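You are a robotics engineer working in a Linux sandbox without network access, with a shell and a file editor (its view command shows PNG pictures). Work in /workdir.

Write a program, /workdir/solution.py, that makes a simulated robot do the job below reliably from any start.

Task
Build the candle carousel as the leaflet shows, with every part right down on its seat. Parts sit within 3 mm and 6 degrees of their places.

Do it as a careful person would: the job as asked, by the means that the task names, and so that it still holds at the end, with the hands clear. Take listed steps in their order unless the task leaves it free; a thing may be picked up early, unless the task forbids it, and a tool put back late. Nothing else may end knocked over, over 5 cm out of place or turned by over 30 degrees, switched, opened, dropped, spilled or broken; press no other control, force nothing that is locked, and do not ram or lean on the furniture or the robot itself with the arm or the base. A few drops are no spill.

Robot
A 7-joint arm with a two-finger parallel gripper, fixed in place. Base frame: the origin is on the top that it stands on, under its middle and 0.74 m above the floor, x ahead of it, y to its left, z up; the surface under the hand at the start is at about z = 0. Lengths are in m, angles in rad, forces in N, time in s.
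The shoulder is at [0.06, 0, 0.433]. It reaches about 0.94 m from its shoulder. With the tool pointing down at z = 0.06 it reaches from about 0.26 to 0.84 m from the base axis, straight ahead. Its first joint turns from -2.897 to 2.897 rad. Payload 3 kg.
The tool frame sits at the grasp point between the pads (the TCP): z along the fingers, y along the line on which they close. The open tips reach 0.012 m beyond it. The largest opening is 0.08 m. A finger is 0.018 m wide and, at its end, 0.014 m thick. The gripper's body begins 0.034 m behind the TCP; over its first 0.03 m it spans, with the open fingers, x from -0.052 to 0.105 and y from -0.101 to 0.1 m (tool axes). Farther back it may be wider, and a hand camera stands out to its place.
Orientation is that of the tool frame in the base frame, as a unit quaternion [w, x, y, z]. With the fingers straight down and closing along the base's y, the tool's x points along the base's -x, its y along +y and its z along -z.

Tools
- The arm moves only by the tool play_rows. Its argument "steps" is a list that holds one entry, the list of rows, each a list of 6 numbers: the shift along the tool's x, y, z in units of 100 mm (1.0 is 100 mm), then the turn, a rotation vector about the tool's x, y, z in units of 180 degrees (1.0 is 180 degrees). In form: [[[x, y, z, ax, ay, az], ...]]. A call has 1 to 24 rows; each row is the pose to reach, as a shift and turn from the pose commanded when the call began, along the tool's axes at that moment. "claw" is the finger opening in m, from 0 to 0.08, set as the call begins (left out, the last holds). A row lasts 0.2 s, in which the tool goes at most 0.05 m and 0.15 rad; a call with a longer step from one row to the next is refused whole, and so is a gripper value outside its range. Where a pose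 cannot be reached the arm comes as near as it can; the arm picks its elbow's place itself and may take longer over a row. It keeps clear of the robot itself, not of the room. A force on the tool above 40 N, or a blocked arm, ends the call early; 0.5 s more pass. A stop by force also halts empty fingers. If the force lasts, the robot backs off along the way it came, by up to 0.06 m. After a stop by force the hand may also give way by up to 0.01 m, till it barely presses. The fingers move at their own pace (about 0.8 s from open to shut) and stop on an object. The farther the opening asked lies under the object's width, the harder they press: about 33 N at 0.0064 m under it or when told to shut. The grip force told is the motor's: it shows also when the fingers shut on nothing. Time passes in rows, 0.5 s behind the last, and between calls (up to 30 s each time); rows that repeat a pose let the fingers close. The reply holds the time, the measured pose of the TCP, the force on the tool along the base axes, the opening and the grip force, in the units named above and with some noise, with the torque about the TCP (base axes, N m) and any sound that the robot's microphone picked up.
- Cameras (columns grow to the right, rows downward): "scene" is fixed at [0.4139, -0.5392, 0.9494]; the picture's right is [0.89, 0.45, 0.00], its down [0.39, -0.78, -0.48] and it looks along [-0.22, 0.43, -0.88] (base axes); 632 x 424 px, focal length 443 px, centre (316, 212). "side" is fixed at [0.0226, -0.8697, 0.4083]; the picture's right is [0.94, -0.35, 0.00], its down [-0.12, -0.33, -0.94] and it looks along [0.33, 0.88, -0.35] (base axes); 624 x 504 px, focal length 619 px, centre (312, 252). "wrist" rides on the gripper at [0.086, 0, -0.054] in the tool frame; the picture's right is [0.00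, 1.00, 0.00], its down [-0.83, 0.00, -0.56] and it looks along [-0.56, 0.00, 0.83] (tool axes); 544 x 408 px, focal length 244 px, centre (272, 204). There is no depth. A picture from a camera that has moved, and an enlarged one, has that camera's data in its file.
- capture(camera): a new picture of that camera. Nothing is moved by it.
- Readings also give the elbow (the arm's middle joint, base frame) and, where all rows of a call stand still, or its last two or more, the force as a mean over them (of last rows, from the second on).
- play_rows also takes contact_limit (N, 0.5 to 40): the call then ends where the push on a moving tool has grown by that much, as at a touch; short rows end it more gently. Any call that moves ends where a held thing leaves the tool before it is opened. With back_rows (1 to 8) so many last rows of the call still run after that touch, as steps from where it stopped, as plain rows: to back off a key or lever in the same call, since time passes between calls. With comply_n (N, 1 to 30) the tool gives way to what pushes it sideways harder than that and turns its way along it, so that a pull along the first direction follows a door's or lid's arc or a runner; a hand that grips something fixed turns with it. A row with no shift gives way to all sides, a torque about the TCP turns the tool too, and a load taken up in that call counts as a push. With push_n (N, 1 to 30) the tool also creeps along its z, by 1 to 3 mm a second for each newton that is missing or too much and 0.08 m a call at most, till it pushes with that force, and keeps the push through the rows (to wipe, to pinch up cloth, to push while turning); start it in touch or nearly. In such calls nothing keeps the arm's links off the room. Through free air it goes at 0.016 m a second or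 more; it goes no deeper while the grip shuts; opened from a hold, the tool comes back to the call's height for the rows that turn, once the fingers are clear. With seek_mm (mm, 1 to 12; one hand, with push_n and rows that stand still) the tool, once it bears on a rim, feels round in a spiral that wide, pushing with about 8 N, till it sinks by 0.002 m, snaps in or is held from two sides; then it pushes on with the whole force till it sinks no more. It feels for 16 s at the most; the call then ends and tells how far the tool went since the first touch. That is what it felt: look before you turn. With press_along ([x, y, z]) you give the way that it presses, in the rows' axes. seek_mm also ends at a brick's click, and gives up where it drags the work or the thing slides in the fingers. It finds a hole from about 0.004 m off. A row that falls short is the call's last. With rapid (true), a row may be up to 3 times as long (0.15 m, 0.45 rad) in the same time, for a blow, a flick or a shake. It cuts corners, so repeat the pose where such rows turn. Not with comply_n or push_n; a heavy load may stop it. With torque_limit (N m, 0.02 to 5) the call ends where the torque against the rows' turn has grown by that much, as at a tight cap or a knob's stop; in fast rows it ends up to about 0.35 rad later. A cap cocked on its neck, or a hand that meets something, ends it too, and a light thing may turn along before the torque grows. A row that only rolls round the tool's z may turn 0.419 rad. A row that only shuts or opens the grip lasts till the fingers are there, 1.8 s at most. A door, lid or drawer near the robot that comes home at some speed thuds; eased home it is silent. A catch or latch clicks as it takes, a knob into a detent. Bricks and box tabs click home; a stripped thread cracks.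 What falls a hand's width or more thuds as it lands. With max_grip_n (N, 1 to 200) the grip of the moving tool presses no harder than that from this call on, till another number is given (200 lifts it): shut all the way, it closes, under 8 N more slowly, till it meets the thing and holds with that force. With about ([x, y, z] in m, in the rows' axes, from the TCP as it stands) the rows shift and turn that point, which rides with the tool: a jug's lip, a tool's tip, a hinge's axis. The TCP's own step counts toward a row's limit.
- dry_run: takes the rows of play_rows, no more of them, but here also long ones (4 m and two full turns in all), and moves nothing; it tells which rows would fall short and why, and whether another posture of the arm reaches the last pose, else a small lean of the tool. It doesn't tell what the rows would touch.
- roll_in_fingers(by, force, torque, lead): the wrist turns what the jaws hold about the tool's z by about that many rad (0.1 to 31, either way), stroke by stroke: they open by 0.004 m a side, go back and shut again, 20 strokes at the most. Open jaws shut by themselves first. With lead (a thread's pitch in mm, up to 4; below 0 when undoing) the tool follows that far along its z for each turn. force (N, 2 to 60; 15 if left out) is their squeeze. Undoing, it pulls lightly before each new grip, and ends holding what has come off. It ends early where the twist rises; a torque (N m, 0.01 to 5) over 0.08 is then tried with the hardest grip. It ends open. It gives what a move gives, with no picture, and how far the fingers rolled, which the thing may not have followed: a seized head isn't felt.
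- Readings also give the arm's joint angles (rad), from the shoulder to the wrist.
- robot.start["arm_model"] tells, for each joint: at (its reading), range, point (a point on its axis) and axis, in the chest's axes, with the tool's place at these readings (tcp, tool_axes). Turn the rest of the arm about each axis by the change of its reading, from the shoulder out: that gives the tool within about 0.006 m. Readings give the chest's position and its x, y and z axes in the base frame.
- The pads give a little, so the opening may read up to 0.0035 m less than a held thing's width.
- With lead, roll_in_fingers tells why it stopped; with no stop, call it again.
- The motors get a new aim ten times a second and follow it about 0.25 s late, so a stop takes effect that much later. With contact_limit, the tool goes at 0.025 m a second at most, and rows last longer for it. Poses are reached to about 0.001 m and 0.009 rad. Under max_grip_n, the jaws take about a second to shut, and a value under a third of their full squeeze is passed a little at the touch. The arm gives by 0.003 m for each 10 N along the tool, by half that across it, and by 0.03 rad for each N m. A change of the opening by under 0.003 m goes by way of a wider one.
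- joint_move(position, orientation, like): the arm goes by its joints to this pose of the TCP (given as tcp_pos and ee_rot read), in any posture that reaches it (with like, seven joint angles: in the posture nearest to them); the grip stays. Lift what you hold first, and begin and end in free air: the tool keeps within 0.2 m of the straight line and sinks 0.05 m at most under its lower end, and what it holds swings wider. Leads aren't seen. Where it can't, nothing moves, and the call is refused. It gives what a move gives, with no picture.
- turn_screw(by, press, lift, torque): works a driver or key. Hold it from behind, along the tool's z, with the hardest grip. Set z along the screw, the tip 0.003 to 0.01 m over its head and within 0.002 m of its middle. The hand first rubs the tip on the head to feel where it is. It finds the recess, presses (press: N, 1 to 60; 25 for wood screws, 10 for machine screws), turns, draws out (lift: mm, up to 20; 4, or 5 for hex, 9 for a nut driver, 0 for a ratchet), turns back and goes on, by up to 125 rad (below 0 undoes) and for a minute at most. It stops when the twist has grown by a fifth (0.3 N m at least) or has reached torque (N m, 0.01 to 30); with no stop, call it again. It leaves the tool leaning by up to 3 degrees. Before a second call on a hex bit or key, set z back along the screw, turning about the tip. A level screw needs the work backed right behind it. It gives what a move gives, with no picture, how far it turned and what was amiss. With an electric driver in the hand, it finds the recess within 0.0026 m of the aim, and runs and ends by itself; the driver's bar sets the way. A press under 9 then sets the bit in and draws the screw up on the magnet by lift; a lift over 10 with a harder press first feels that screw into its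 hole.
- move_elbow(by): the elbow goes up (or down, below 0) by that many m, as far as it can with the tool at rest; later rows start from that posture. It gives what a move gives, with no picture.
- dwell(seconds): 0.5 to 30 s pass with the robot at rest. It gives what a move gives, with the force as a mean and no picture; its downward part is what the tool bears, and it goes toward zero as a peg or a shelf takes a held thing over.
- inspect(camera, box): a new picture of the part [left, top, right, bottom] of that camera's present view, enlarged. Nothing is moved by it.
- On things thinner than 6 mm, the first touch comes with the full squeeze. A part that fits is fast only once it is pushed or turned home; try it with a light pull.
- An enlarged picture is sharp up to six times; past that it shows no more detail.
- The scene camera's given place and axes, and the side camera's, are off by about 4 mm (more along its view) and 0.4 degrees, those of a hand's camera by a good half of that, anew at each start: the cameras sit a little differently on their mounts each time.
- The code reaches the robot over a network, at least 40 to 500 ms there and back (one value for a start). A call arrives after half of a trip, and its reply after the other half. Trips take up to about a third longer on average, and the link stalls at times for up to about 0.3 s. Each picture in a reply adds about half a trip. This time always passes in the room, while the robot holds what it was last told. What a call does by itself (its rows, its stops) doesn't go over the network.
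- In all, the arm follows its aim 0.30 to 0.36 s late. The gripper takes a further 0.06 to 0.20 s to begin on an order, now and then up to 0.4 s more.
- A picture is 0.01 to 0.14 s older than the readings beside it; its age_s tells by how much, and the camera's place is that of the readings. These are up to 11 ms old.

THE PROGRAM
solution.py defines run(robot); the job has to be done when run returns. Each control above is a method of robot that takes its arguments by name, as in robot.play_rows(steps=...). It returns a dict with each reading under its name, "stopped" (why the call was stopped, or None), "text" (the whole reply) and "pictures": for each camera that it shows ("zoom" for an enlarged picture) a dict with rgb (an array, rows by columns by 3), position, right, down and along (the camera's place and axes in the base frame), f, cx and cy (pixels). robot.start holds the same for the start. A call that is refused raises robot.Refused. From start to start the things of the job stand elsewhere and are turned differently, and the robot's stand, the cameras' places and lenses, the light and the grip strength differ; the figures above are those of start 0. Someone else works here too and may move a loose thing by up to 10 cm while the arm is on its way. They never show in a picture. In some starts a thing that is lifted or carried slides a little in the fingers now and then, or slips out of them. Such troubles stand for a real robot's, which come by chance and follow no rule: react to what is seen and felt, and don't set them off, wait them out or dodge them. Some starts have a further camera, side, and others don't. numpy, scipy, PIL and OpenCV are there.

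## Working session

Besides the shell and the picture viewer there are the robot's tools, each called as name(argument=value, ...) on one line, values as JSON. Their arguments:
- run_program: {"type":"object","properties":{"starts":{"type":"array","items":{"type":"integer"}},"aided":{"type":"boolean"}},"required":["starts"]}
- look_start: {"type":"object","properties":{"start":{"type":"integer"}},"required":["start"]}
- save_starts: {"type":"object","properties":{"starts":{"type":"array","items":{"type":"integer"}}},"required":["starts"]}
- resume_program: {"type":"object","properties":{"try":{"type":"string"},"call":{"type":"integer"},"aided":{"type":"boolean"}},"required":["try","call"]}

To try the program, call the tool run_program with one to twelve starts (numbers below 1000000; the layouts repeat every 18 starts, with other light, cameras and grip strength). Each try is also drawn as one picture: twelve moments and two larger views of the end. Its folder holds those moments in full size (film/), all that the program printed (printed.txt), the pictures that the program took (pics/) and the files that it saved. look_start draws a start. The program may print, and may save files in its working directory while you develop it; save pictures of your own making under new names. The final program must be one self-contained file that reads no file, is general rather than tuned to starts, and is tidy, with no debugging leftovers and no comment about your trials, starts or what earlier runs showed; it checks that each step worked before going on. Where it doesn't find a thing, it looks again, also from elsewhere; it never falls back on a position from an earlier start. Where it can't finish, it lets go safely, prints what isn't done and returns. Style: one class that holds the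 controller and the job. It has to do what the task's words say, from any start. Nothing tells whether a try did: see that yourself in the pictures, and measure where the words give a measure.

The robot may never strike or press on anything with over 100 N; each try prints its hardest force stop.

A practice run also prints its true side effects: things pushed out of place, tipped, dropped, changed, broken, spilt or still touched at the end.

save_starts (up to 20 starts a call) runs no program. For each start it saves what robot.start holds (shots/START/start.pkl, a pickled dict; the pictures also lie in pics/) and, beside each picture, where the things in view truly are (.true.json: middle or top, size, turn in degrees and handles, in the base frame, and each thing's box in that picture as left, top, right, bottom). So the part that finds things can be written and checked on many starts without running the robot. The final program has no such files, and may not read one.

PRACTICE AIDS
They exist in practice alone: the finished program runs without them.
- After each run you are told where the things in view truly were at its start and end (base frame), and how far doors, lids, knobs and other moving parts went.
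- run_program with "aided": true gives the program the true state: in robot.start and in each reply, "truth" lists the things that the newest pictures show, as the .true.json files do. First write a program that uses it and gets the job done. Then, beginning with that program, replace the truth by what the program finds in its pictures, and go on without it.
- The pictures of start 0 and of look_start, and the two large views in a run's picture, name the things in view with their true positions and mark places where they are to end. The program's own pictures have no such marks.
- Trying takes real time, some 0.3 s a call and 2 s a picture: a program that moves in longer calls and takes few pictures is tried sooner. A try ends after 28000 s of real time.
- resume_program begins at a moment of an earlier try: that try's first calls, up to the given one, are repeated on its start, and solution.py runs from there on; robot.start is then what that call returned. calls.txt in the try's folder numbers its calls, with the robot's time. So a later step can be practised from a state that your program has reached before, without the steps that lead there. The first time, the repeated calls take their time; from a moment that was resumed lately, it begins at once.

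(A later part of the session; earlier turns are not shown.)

```bash
cd /workdir && cat src/j_robot.py devhook.py dev.py show.py mk.sh
```

```text
# ---------------------------------------------------------------- the job

ON_TABLE = np.array([0.01, 0.01, 0.001, 0.004, 0.004, 0.2])
IN_HAND = np.array([0.002, 0.001, 0.002, 0.04, 0.05, 0.04])
WIDE_SEARCH = (0.006, 0.002, 0.0006)
NARROW_SEARCH = (0.002, 0.0006)


def apart(a, b):
    return norm((a - b)[..., :3, 3])


def yaw_of(place):
    return np.arctan2(place[..., 1, 0], place[..., 0, 0])


def tool_of(reading):
    return pose(reading["tcp_pos"], Rotation.from_quat(np.roll(reading["ee_rot"], -1)).as_matrix())


class CarouselBuilder:
    """Drives the robot, keeps track of the things on the table, and builds the carousel."""

    def __init__(self, robot):
        self.robot = robot
        self.note(robot.start)
        self.camera = make_view(robot.start["pictures"]["wrist"])
        self.mount = np.linalg.inv(self.tool) @ self.camera.told
        self.camera_fix = np.eye(4)
        self.tint = None
        self.extent = np.array([[-2.0, -2.0], [2.0, 2.0]])
        self.things = []
        self.held = self.hold = None
        self.steps = leaflet_steps()

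    # ------------------------------------------------------------ moving

    def note(self, reply):
        """Takes the readings from a reply; tells whether the move ran to its end."""
        self.reading, self.tool = reply, tool_of(reply)
        self.q, self.gap = np.array(reply["joint angles"]), reply["finger_gap"]
        return not reply["stopped"]

    def play(self, tools, **options):
        """Leads the tool through poses, counted from where it is now."""
        moves = np.linalg.inv(self.tool) @ tools
        rows = np.c_[moves[:, :3, 3] * 10, turn_vector(moves[:, :3, :3]) / np.pi]
        return self.note(self.robot.play_rows(steps=[rows.tolist()], **options))

    def slide(self, *targets, step=0.012, **options):
        """Moves the tool along straight lines."""
        tools = [self.tool]
        for target in targets:
            angle = norm(turn_vector(tools[-1][:3, :3].T @ target[:3, :3]))
            count = int(max(apart(tools[-1], target) / step, angle / 0.07)) + 1
            tools += list(between(tools[-1], target, 1 + min(count, 24 // len(targets)))[1:])
        return self.play(np.array(tools[1:]), **options)

    def set_fingers(self, opening, **options):
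        self.play(self.tool[None], claw=float(np.clip(opening, 0, 0.08)), **options)

    def scene(self, gap=None, without=(), also=()):
        spheres = [carried(t.pose, t.kind.balls) for t in self.others(*without) + list(also)]
        load = carried(self.hold, self.held.kind.balls) if self.held else np.zeros((0, 4))
        return Record(balls=np.vstack([PEDESTAL_BALLS, *spheres]), extent=self.extent, load=load,
                      gap=min(self.gap if gap is None else gap, 0.08))

    def travel(self, goal):
        """Takes the arm through free air to a posture."""
        upright = self.hold[:3, 2] if self.held else None
        route = plan_route(self.q, goal, self.scene(), upright)
        if route is None and self.held:
            route = plan_route(self.q, goal, self.scene())
        if route is None:
            raise RuntimeError("the arm finds no free way")
        for q in [q for a, b in zip([self.q] + route, route) for q in legs(a, b)]:
            tool = link_poses(q)[4]
            orientation = np.roll(Rotation.from_matrix(tool[:3, :3]).as_quat(), 1)
            if not self.note(self.robot.joint_move(position=tool[:3, 3].tolist(),
                                                   orientation=orientation.tolist(), like=q.tolist())):
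                raise RuntimeError(f"the arm was stopped on its way ({self.reading['stopped']})")

    # ------------------------------------------------------------ looking

    def one(self, what):
        return next(t for t in self.things if t.kind is what)

    def others(self, *left_out):
        return [t for t in self.things if t is not self.held and all(t is not o for o in left_out)]

    def picture(self, points=None):
        """A view from the hand's camera, enlarged around the points if there are any."""
        if points is None:
            view = make_view(self.robot.capture(camera="wrist")["pictures"]["wrist"])
        else:
            self.camera.pose, size = self.tool @ self.mount @ self.camera_fix, self.camera.size
            pixels = np.clip(project(self.camera, points)[0], 0, size)
            box = size * np.clip(((np.ptp(pixels, axis=0) + 16) / size).max(), 1 / 6, 0.98)
            corner = np.clip((pixels.min(0) + pixels.max(0) - box) / 2, 0, size - box)
            reply = self.robot.inspect(camera="wrist", box=np.r_[corner, corner + box].tolist())
            view = make_view(reply["pictures"]["zoom"])
        view.pose, view.gap = view.told @ self.camera_fix, self.gap
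        view.tool = self.tool = view.told @ np.linalg.inv(self.mount)
        if self.tint is not None:
            name_colours(view, self.tint)
        if self.held:
            self.held.pose = self.tool @ self.hold
        return view

    def close_up(self, thing):
        place = self.tool @ self.hold if thing is self.held else thing.pose
        return self.picture(apply(place, thing.kind.hull.corners))

    def hiding(self, thing):
        return [t for t in self.things if t is not thing]

    def survey(self):
        """Views of the whole table from high above it."""
        views = []
        for radius, lean, angles in ((0.36, 0.4, (15, 90, 60, 30, 0, -30, -60, -90)), (0.5, 0.2, (-50, 20, 55))):
            for angle in np.radians(angles):
                tool = pose(SHOULDER * [1, 1, 0] + polar(radius, angle, 0.42), tool_axes(angle + np.pi, lean))
                cost, q = plan_postures(tool[None], self.scene())
                if np.isfinite(cost):
                    self.travel(q)
                    views.append(self.picture())
        return views

    def look_from(self, point, distance, yaw, lean):
        """A view of a point, with the tool turned as nearly as wished."""
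        yaws, leans, ranges = np.array(block(np.arange(-8, 8) * np.pi / 8, np.arange(-0.5, 1.01, 0.25),
                                             distance * np.array([1, 1.3]))).T
        axes = tool_axes(yaw + yaws, leans)
        sight = unit(self.mount[:3, 2] - 0.15 * self.mount[:3, 1])
        tools = pose(point - axes @ self.mount[:3, 3] - ranges[:, None] * (axes @ sight), axes)
        extra = 2 * yaws ** 2 + 4 * (leans - lean) ** 2 + ranges / distance
        extra += tightness(tool_room(tools, self.scene()), 0.02, FAR)
        chosen = choose(stroke_options(tools[None], 0, 0, self.scene(), extra))
        if chosen is None:
            raise RuntimeError("there is no place to look from")
        self.travel(chosen[1][0].q)
        return self.picture()

    def vacant(self, points, thing=None):
        """Which points of the table no other thing is known to stand on."""
        free = norm(points[:, :2]) > 0.125
        for other in self.others(thing):
            if other.kind is LEAFLET:
                local = apply(np.linalg.inv(other.pose), points)
                free &= (local[:, 0] < 0) | (abs(local[:, 1]) > 0.2)
            else:
                spheres = carried(other.pose, other.kind.balls) * [1, 1, 0, 1]
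                free &= ball_room(np.c_[points * [1, 1, 0], np.full(len(points), 0.005)][:, None], spheres) > 0
        return free

    def take_stock(self):
        """Finds the table, the leaflet and all the parts."""
        self.slide(shifted(self.tool, UP * max(0.42 - self.tool[2, 3], 0)), step=0.04, claw=0.08)
        views = self.survey()
        self.tint = table_tint(views)
        for view in views:
            name_colours(view, self.tint)
        self.extent = table_extent(views)
        for what in (LEAFLET, BASE, FULL_RACK, FAN, TURNTABLE, CROSS, GNOME, TREE, CUP, CUP, CUP, CUP):
            found = search(views, what, self.extent, self.vacant)
            if not found or found[0].score < 0.4:
                raise RuntimeError(f"the {what.name} was not found")
            self.things.append(make_thing(RACK if what is FULL_RACK else what, found[0].pose))
        rack = self.one(RACK)
        for seat in seats(PILLAR, RACK, RACK_PEGS, 12) + seats(CANDLE, RACK, RACK_SOCKETS, 10):
            self.things.append(make_thing(seat.kind, rack.pose @ seat.local))
            self.things[-1].host, self.things[-1].seat = rack, seat
        self.calibrate(views)
        for thing in self.things:
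            if thing.host is None and thing.kind is not LEAFLET:
                self.refine(thing, views, spin=True)

    def calibrate(self, views):
        """Finds how the camera really sits on the hand, from views of the base from all sides."""
        base = self.one(BASE)
        inward = np.arctan2(*(SHOULDER - base.pose[:3, 3])[1::-1])
        near = [self.look_from(middle_of(BASE, base.pose), 0.22, inward + yaw, lean)
                for yaw, lean in ((0, 0.9), (-1.5, 0.5), (np.pi, 0), (1.5, 0.5))]
        if not self.refine(base, near + views, spin=True, least=0.1):
            raise RuntimeError("the base is not where it was seen")
        result = fit(near + views, BASE, base.pose, self.hiding(base), ON_TABLE, (0.006,) + WIDE_SEARCH,
                     camera_play=np.repeat([0.003, 0.006], 3))
        self.camera_fix = result.camera
        self.put(base, result.pose)

    def put(self, thing, place):
        """Records a thing's new place; what sits on it goes along."""
        for rider in self.things:
            if rider.host is thing:
                self.put(rider, place @ np.linalg.inv(thing.pose) @ rider.pose)
        thing.pose = place

    def refine(self, thing, views, reaches=WIDE_SEARCH, spin=False, least=0.55):
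        """Corrects the place of a resting thing from its outline; tells whether it was seen there."""
        what, others = thing.kind, self.hiding(thing)
        round_upright = not what.period and abs(thing.rest[2, 2]) > 0.99
        play = ON_TABLE * [1, 1, 1, 1, 1, 1e-4 if round_upright else 1]
        result = fit(views, what, levelled(thing), others, play, reaches)
        if spin and what in (BASE, TURNTABLE):
            tries = result.pose @ pose(rotation=about(2, np.linspace(-0.5, 0.5, 121) * what.period))
            result = fit(views, what, tries[likeness(views, what.probes, tries).argmax()], others, play, reaches)
        seen = result.found > least and result.visible > 25
        if seen:
            self.put(thing, result.pose)
        self.last_fit = result
        return seen

    def locate(self, thing, views):
        """Finds a resting thing in the views, at its place or, if it has been moved, around it."""
        if self.refine(thing, views, NARROW_SEARCH if thing.host else WIDE_SEARCH):
            return True
        if thing.host:
            return False
        before = thing.pose
        area = np.clip(middle_of(thing.kind, before)[:2] + [[-0.14], [0.14]], *self.extent)
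        for found in search(views, thing.kind, area, lambda p: self.vacant(p, thing), rest=levelled(thing)):
            alike = found.pose @ symmetries(thing.kind)
            self.put(thing, alike[np.einsum("nij,ij->n", alike[:, :3, :3], before[:3, :3]).argmax()])
            if found.score > 0.3 and self.refine(thing, views, spin=True):
                return True
        self.put(thing, before)
        return False

    def check_hold(self, views):
        """Measures how the held part sits in the fingers."""
        result = fit(views, self.held.kind, self.tool @ self.hold, self.others(), IN_HAND, WIDE_SEARCH, self.tool)
        self.last_fit = result
        if result.found < 0.5:
            raise RuntimeError(f"the {self.held.kind.name} is not seen in the fingers")
        self.held.pose, self.hold = result.pose, np.linalg.inv(self.tool) @ result.pose

    # ------------------------------------------------------------ picking and placing

    def reach_for(self, thing, stroke, opening):
        """Brings the open fingers round a thing."""
        planned = thing.pose
        self.set_fingers(opening)
        self.travel(stroke.q)
        views = [self.picture()]
        if thing.host:
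            self.locate(thing.host, views)
        views.append(self.close_up(thing))
        if not self.locate(thing, views):
            raise RuntimeError(f"the {thing.kind.name} is not seen")
        if apart(thing.pose, planned) > 0.008:
            raise RuntimeError(f"the {thing.kind.name} has been moved")
        grip = np.linalg.inv(planned) @ stroke.end
        end = thing.pose @ grip
        if not self.slide(shifted(end, stroke.out), shifted(end, stroke.rise * UP), end, contact_limit=5):
            self.back_out(stroke)
            raise RuntimeError(f"the hand touched something on its way to the {thing.kind.name}")
        view = self.picture()
        if not self.refine(thing, [view], NARROW_SEARCH, least=0.4):
            self.back_out(stroke)
            raise RuntimeError(f"the {thing.kind.name} is not between the fingers")

    def back_out(self, stroke):
        return self.slide(shifted(self.tool, stroke.rise * UP), shifted(self.tool, stroke.out), step=0.008)

    def pick(self, thing, stroke, width):
        self.reach_for(thing, stroke, width + 0.014)
        self.set_fingers(width - 0.008)
        if abs(self.gap - width + 0.001) > 0.003:
            self.set_fingers(width + 0.014)
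            self.back_out(stroke)
            raise RuntimeError(f"the fingers did not get the {thing.kind.name}")
        self.refine(thing, [self.close_up(thing)], NARROW_SEARCH)
        self.held, self.hold = thing, np.linalg.inv(self.tool) @ thing.pose
        thing.host = thing.seat = None
        self.back_out(stroke)

    def seat_pose(self, seat):
        return self.one(seat.host).pose @ seat.local if seat.host else seat.local

    def aligned(self, seat):
        """The tool pose at which the held part sits on the seat, with the least turn from the present one."""
        what, now, goal = self.held.kind, self.tool @ self.hold, self.seat_pose(seat)
        offset = yaw_of(np.linalg.inv(goal) @ now)
        if what.period and seat.host:
            offset -= wrap(offset, what.period)
        return goal @ pose(rotation=about(2, offset)) @ np.linalg.inv(self.hold)

    def sight(self, seat):
        """Looks at the held part and at what it is to sit on."""
        views = [self.picture(), self.close_up(self.held)]
        self.check_hold(views)
        if seat.host and not self.locate(self.one(seat.host), views):
            print("host not seen")

    def place(self, seat, stroke):
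        """Sets the held part right down on a seat, and lets go."""
        part = self.held
        self.travel(stroke.q)
        self.sight(seat)
        for attempt in range(4):
            self.slide(shifted(self.aligned(seat), stroke.rise * UP), contact_limit=5)
            self.sight(seat)
            end = self.aligned(seat)
            self.slide(shifted(end, (stroke.rise - 0.001) * UP), shifted(end, -0.004 * UP), step=0.003,
< truncated 25 characters >ntact_limit=6)
            short = self.tool[2, 3] - end[2, 3]
            print("   short %.1f" % (short * 1000), self.reading["contact_force"])
            if short < 0.003 or part.kind is FAN:
                break
        self.set_fingers(self.gap + 0.009)
        self.held, seat.part, part.seat = None, part, seat
        part.host = self.one(seat.host) if seat.host else None
        part.pose = end @ self.hold
        part.rest = pose(self.seat_pose(seat)[:3, 3])
        self.back_out(stroke)

    def transfer(self, part, seat):
        """Picks a part up and sets it on a seat."""
        what, widest = part.kind, part.kind.widths.max()
        grips = symmetries(what) @ what.grips[:, None]
        lift = (part.seat.depth if part.seat else 0.01) + 0.008
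        rise, away = seat.depth + 0.005, 0.02 if seat.depth > 0.02 else 0.045
        chosen = choose(
            stroke_options(part.pose @ grips, lift, 0.04, self.scene(widest + 0.014, [part]), what.grip_costs[:, None]),
            stroke_options(self.seat_pose(seat) @ grips, rise, away, self.scene(widest + 0.009, [part])))
        if chosen is None:
            raise RuntimeError(f"no grip brings the {what.name} to its place")
        grip, (take, _) = chosen
        self.pick(part, take, what.widths[grip])
        ends = self.seat_pose(seat) @ symmetries(what) @ np.linalg.inv(self.hold)
        chosen = choose(stroke_options(ends[None], rise, away, self.scene(self.gap + 0.009)))
        if chosen is None:
            raise RuntimeError(f"the {what.name} cannot be set down as it is held")
        self.place(seat, chosen[1][0])

    # ------------------------------------------------------------ making room

    def site_cost(self, site, staying):
        """How hard it would be to fit the cups and candles with the base at a site."""
        standing = [make_thing(BASE, site)] + [make_thing(s.kind, site @ s.local)
                                               for step in self.steps[:4] for s in step if s.host is BASE]
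        scene = self.scene(0.029, self.others(*staying), standing)
        total = 0.0
        for seat in self.steps[4]:
            ends = site @ seat.local @ symmetries(CUP) @ CUP.grips[:, None]
            chosen = choose(stroke_options(ends, 0.015, 0.045, scene, CUP.grip_costs[:, None]))
            if chosen is None:
                return np.inf
            total += chosen[1][0].cost + CUP.grip_costs[chosen[0]]
        return total

    def in_the_way(self, site, things):
        """The things that the base would brush on its way to a site."""
        track = between(self.one(BASE).pose, site, 12)[:, None, :2, 3]
        hit = []
        for thing in things:
            spheres = carried(thing.pose, thing.kind.balls)
            room = (norm(spheres[:, :2] - track) - spheres[:, 3]).min(1) - 0.113
            if room.min() < min(0.014, room[0] - 0.001):
                hit.append(thing)
        return hit

    def choose_site(self):
        """A place and turn for the base at which the arm gets at all its pins."""
        base = self.one(BASE)
        small = [t for t in self.things if t.kind in (CUP, GNOME, TREE)]
        bulky, staying = self.others(base, *small), [t for t in self.things if t.kind in (LEAFLET, RACK, CANDLE, FAN)]
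        middle = base.pose[:2, 3]
        spots = plane_grid(middle - 0.2, middle + 0.21, 0.02).reshape(-1, 3)
        spots = np.array([p for p in spots if not self.in_the_way(pose(p), bulky)])
        outward = (spots - SHOULDER)[:, :2]
        room = ball_room(np.c_[spots, np.full(len(spots), 0.113)][:, None],
                         np.vstack([carried(t.pose, t.kind.balls) for t in staying]))
        effort = 2 * norm(spots[:, :2] - middle) + [0.4 * len(self.in_the_way(pose(p), small)) for p in spots]
        guess = effort + 40 * np.maximum(0.33 - norm(outward), 0) + 40 * np.maximum(0.04 - room, 0)
        best = Record(cost=np.inf, site=base.pose)
        for rank, i in enumerate(np.argsort(guess)[:30]):
            if best.cost < 0.25 * rank + 1:
                break
            for offset in (0, -0.25, 0.25):
                site = pose(spots[i], about(2, np.arctan2(*outward[i, ::-1]) + np.pi / 4 + offset))
                cost = effort[i] + self.site_cost(site, staying)
                if cost < best.cost:
                    best = Record(cost=cost, site=site)
        print("site", best.site[:3, 3], yaw_of(best.site), best.cost, rank)
        return best.site

    def free_spot(self, thing, avoid=()):
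        """A seat on the open table, within easy reach and near a thing."""
        spots = plane_grid(self.extent[0] + 0.1, self.extent[1] - 0.15, 0.02).reshape(-1, 3)
        spots = spots[(abs(norm((spots - SHOULDER)[:, :2]) - 0.43) < 0.13) & self.vacant(spots, thing)]
        size = norm(thing.kind.hull.corners[:, :2]).max()
        room = ball_room(np.c_[spots, np.full(len(spots), size)][:, None], self.scene(None, [thing], avoid).balls)
        cost = tightness(room, 0.01, 0.1) + 2 * norm(spots - thing.pose[:3, 3])
        return Record(kind=thing.kind, host=None, local=pose(spots[cost.argmin()]), depth=0.002, part=None)

    def drag_base(self, site):
        """Takes the base by its axle and one peg, and slides it towards a site."""
        base = self.one(BASE)
        start, scene = levelled(base), self.scene(0.08, [base])
        move = np.r_[(site - start)[:2, 3], wrap(yaw_of(site) - yaw_of(start), BASE.period)]
        rise, best = np.linspace(0.06, 0, 4)[:, None] * UP, Record(cost=np.inf)
        for share in (1, 0.5, 0.25):
            track = moved(start, np.linspace(share, 0, 12)[:, None] * move)
            for grip, grip_cost in zip(BASE.grips, BASE.grip_costs + 4 * (1 - share)):
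                tools = np.vstack([shifted(track[0] @ grip, rise), track @ grip, shifted(start @ grip, rise[::-1])])
                cost = grip_cost + tightness(tool_room(tools, scene).min(), *HAND_ROOM)
                if cost < best.cost:
                    arm_cost, q = plan_postures(tools, scene)
                    if cost + arm_cost < best.cost:
                        best = Record(cost=cost + arm_cost, q=q, end=start @ grip, rise=0.02, out=rise[0], share=share)
        if np.isinf(best.cost):
            raise RuntimeError("the base cannot be reached")
        self.reach_for(base, best, 0.08)
        self.set_fingers(0.064)
        if self.gap > 0.07:
            grip = np.linalg.inv(base.pose) @ self.tool
            self.play(moved(base.pose, np.linspace(0, best.share, 25)[1:, None] * move) @ grip)
            self.put(base, self.tool @ np.linalg.inv(grip))
        self.set_fingers(0.08)
        self.back_out(best)
        self.locate(base, [self.picture()])

    def set_base(self):
        """Brings the base to where the rest can be built on it."""
        base, site = self.one(BASE), self.choose_site()
        for attempt in range(8):
            try:
                for thing in self.in_the_way(site, [t for t in self.things if t.kind in (CUP, GNOME, TREE)]):
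                    self.transfer(thing, self.free_spot(thing, [make_thing(BASE, site)]))
                if apart(base.pose, site) < 0.008 and abs(wrap(yaw_of(site) - yaw_of(base.pose), BASE.period)) < 0.08:
                    return
                self.drag_base(site)
            except RuntimeError as error:
                print(error)
                if self.held:
                    raise

    def build(self):
        self.take_stock()
        self.set_base()
        for step in self.steps:
            for seat in step:
                for attempt in range(3):
                    loose = [t for t in self.things if t.kind is seat.kind and not (t.seat and t.seat.host in (BASE, TURNTABLE))]
                    try:
                        self.transfer(min(loose, key=lambda t: apart(t.pose, self.one(BASE).pose)), seat)
                        break
                    except RuntimeError as error:
                        print(error)
                        if self.held:
                            raise


def run(robot):
    CarouselBuilder(robot).build()


import pickle, time, traceback, builtins
np.set_printoptions(precision=3, suppress=True, linewidth=220)
_log = open("log.txt", "w")
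def log(*a): builtins.print(*a, file=_log, flush=True)
def print(*a): log("##", *a)
def mm(v): return "(" + " ".join("%.1f" % (x * 1000) for x in v) + ")"
KINDS = {k.name: k for k in (BASE, RACK, TURNTABLE, FAN, CROSS, GNOME, TREE, CUP, LEAFLET, PILLAR, CANDLE)}

class Spy:
    def __init__(s, r): s.r = r; s.start = r.start; s.Refused = r.Refused; s.n = 0; s.truth = []; s.t = 0
    def __getattr__(s, name):
        def call(**kw):
            s.n += 1; t0 = time.time()
            try: o = getattr(s.r, name)(**kw)
            except s.r.Refused as e: log("   REFUSED", s.n, name, e); raise
            s.t += time.time() - t0
            if o.get("pictures"): s.truth = o.get("truth", [])
            extra = [l for l in o["text"].split("\n") if "short" in l]
            if extra or (o["stopped"] and "contact" not in o["stopped"][:40]): log("   !!", s.n, name, o["stopped"], extra)
            return o
        return call

class Dev(CarouselBuilder):
    def err(s, t):
        T = [x for x in s.robot.truth if t.kind.name in x["name"] and (t.kind is CUP) == ("cup" in x["name"])]
        if not T: return ""
        m = middle_of(t.kind, t.pose); x = min(T, key=lambda x: norm(m - x["centre"]))
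        return "err" + mm(m - x["centre"]) + (" tilt %s" % x["tilt"] if x["tilt"] else "") + (" dyaw %.1f" % np.degrees(wrap(yaw_of(t.pose) - np.radians(x["yaw"]), t.kind.period)) if t.kind.period else "")
    def picture(s, points=None):
        v = super().picture(points); v.n = s.robot.n
        d = {k: x for k, x in vars(v).items() if k not in ("colours",)}; d["rgb"] = v.rgb.astype(np.uint8)
        d.update(things=[(t.kind.name, t.pose) for t in s.things], held=[t is s.held for t in s.things], tint=s.tint, truth=s.robot.truth, q=s.q, extent=s.extent)
        pickle.dump(d, open("v%04d.pkl" % s.robot.n, "wb"))
        return v
    def refine(s, t, views, *a, **k):
        b = t.pose; ok = super().refine(t, views, *a, **k); r = s.last_fit
        log("   %d see %s %s %.2f/%d d%s z%.1f doubt%s %s" % (s.robot.n, t.kind.name, "" if ok else "FAIL", r.found, r.visible, mm((r.pose - b)[:3, 3]), r.pose[2, 3] * 1e3, mm(r.doubt[:3]), s.err(t)))
        return ok
    def check_hold(s, views):
        b = s.tool @ s.hold; t = s.held
        try: return super().check_hold(views)
        finally:
            r = s.last_fit
            log("   %d hold %.2f/%d d%s rot%s doubt%s %s" % (s.robot.n, r.found, r.visible, mm((r.pose - b)[:3, 3]), mm(turn_vector(r.pose[:3, :3] @ b[:3, :3].T)), mm(r.doubt[:3]), s.err(t)))
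    def calibrate(s, views):
        super().calibrate(views); log("camera", mm(s.camera_fix[:3, 3]), mm(turn_vector(s.camera_fix[:3, :3])))
    def st(s, st): return "cost %.1f lean %.0f yaw %.0f out%s q%s" % (st.cost, np.degrees(np.arctan2(st.end[2, 0], -st.end[2, 2])), np.degrees(np.arctan2(st.end[0, 1], -st.end[1, 1])), mm(st.out), st.q.round(1))
    def reach_for(s, t, st, *a):
        log("%d t=%.0f REACH %s at %s %s" % (s.robot.n, s.reading["time_s"], t.kind.name, mm(t.pose[:3, 3]), s.st(st))); return super().reach_for(t, st, *a)
    def place(s, seat, st):
        log("%d PLACE %s gap %.1f holdy %.1f %s" % (s.robot.n, seat.kind.name, s.gap * 1e3, s.hold[1, 3] * 1e3, s.st(st))); t = s.held; r = super().place(seat, st)
        s.picture(); log("   after", s.err(t), [x["foot_top_z"] for x in s.robot.truth if t.kind.name in x["name"] and norm(np.array(x["centre"][:2]) - t.pose[:2, 3]) < 0.02]); return r

def run(robot):
    t0 = time.time(); spy = Spy(robot)
    try: Dev(spy).build()
    except Exception: log(traceback.format_exc()); builtins.print(traceback.format_exc()[-500:])
    builtins.print("real %.0f s, in calls %.0f s" % (time.time() - t0, spy.t))
from vw import *; from data import *
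import glob,time
for f in sorted(glob.glob('src/[a-y]_*.py')): exec(compile(open(f).read(),f,'exec'))
np.set_printoptions(precision=4,suppress=True,linewidth=200)
if 'MOUNT' not in globals(): MOUNT=pose([0.0857,0,-0.0554],Rotation.from_matrix(np.array([[0,1,0],[-.8269,0,-.5623],[-.5623,0,.8269]]).T).as_matrix())
def sviews(i):
    pics,tr=survey(i); vs=[make_view(p) for p in pics]; t=table_tint(vs)
    for v in vs: v.gap=0.08; v.tool=v.told@np.linalg.inv(MOUNT); name_colours(v,t)
    return vs,tr
PAL=np.array([(120,160,120),(255,255,255),(110,110,120),(90,40,20),(240,200,140),(220,110,0),(255,255,0),(255,0,0),(0,120,0),(0,0,255),(0,0,0)],np.uint8)
def T_of(o):
    q=o['ee_rot']; return pose(o['tcp_pos'],Rotation.from_quat([q[1],q[2],q[3],q[0]]).as_matrix())
def V(run,n,tint=None):
    o=pickle.load(open(f'runs/{run}/{n}.pkl','rb')); v=make_view(list(o['pictures'].values())[0]); v.tool=v.told@np.linalg.inv(MOUNT); v.gap=o['reading']['finger_gap']; v.name=n; v.truth=o.get('truth',[])
    if tint is not None: name_colours(v,tint)
    return v
def overlay(v,what,place,others=(),reach=0.0006,gain=1.3):
    im=np.clip(v.rgb*gain,0,255).astype(np.uint8)
    for t in trace([v],what,place,others,reach):
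        for a in project(v,apply(place,t.points))[0]: im[int(round(a[1])),int(round(a[0]))]=(255,255,255)
        miss=misfit(t,place,[place])[0]
        for a,m,w in zip(t.edges,miss,t.trust):
            if abs(m)>2.5*t.noise or w<0.1: cv2.circle(im,(int(round(a[0])),int(round(a[1]))),1,(255,0,255) if w>=0.1 else (0,255,255),-1)
    return im
KINDS = {k.name: k for k in (BASE, RACK, TURNTABLE, FAN, CROSS, GNOME, TREE, CUP, LEAFLET, PILLAR, CANDLE)}
def R(x):
    x=str(x); return x if '/' in x else sorted(glob.glob(f'runs/*_start{x}'))[-1]
def L(run,n):
    v=Record(**pickle.load(open(f'{R(run)}/v{n:04d}.pkl','rb'))); v.rgb=v.rgb.astype(np.float32)
    if v.tint is None: v.tint=pickle.load(open(sorted(glob.glob(f'{R(run)}/v*.pkl'))[-1],'rb'))['tint']
    name_colours(v,v.tint); v.things=[make_thing(KINDS[k],T) for k,T in v.things]; return v
def Ns(run): return [int(f[-8:-4]) for f in sorted(glob.glob(f'{R(run)}/v*.pkl'))]
def draw(v,gain=1.3,out=True):
    im=np.clip(v.rgb*gain,0,255).astype(np.uint8)
    for t in v.things if out else ():
        for b in t.kind.bodies:
            for a in project(v,apply(t.pose,open_outline(v,t.kind,b,t.pose,[o for o in v.things if o is not t])[0]))[0]: im[int(round(a[1])),int(round(a[0]))]=(255,255,255)
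    cv2.putText(im,str(v.n),(5,20),0,0.7,(255,255,0),2); return im
from dev import *
import sys
ims=[];run=None
for a in sys.argv[1:]:
    if a[0]=='s': run=a[1:]; continue
    if '-' in a: lo,hi=map(int,a.split('-')); ns=[n for n in Ns(run) if lo<=n<=hi]
    else: ns=[int(a)]
    ims+=[draw(L(run,n)) for n in ns]
grid(ims,min(len(ims),3 if len(ims)<=6 else 4),'v/a.png',None if len(ims)<=6 else (440,330))
#!/bin/bash
cd /workdir; cat src/[a-y]_*.py > final.py; cat final.py devhook.py $1 > solution.py; python -c "import final"
```

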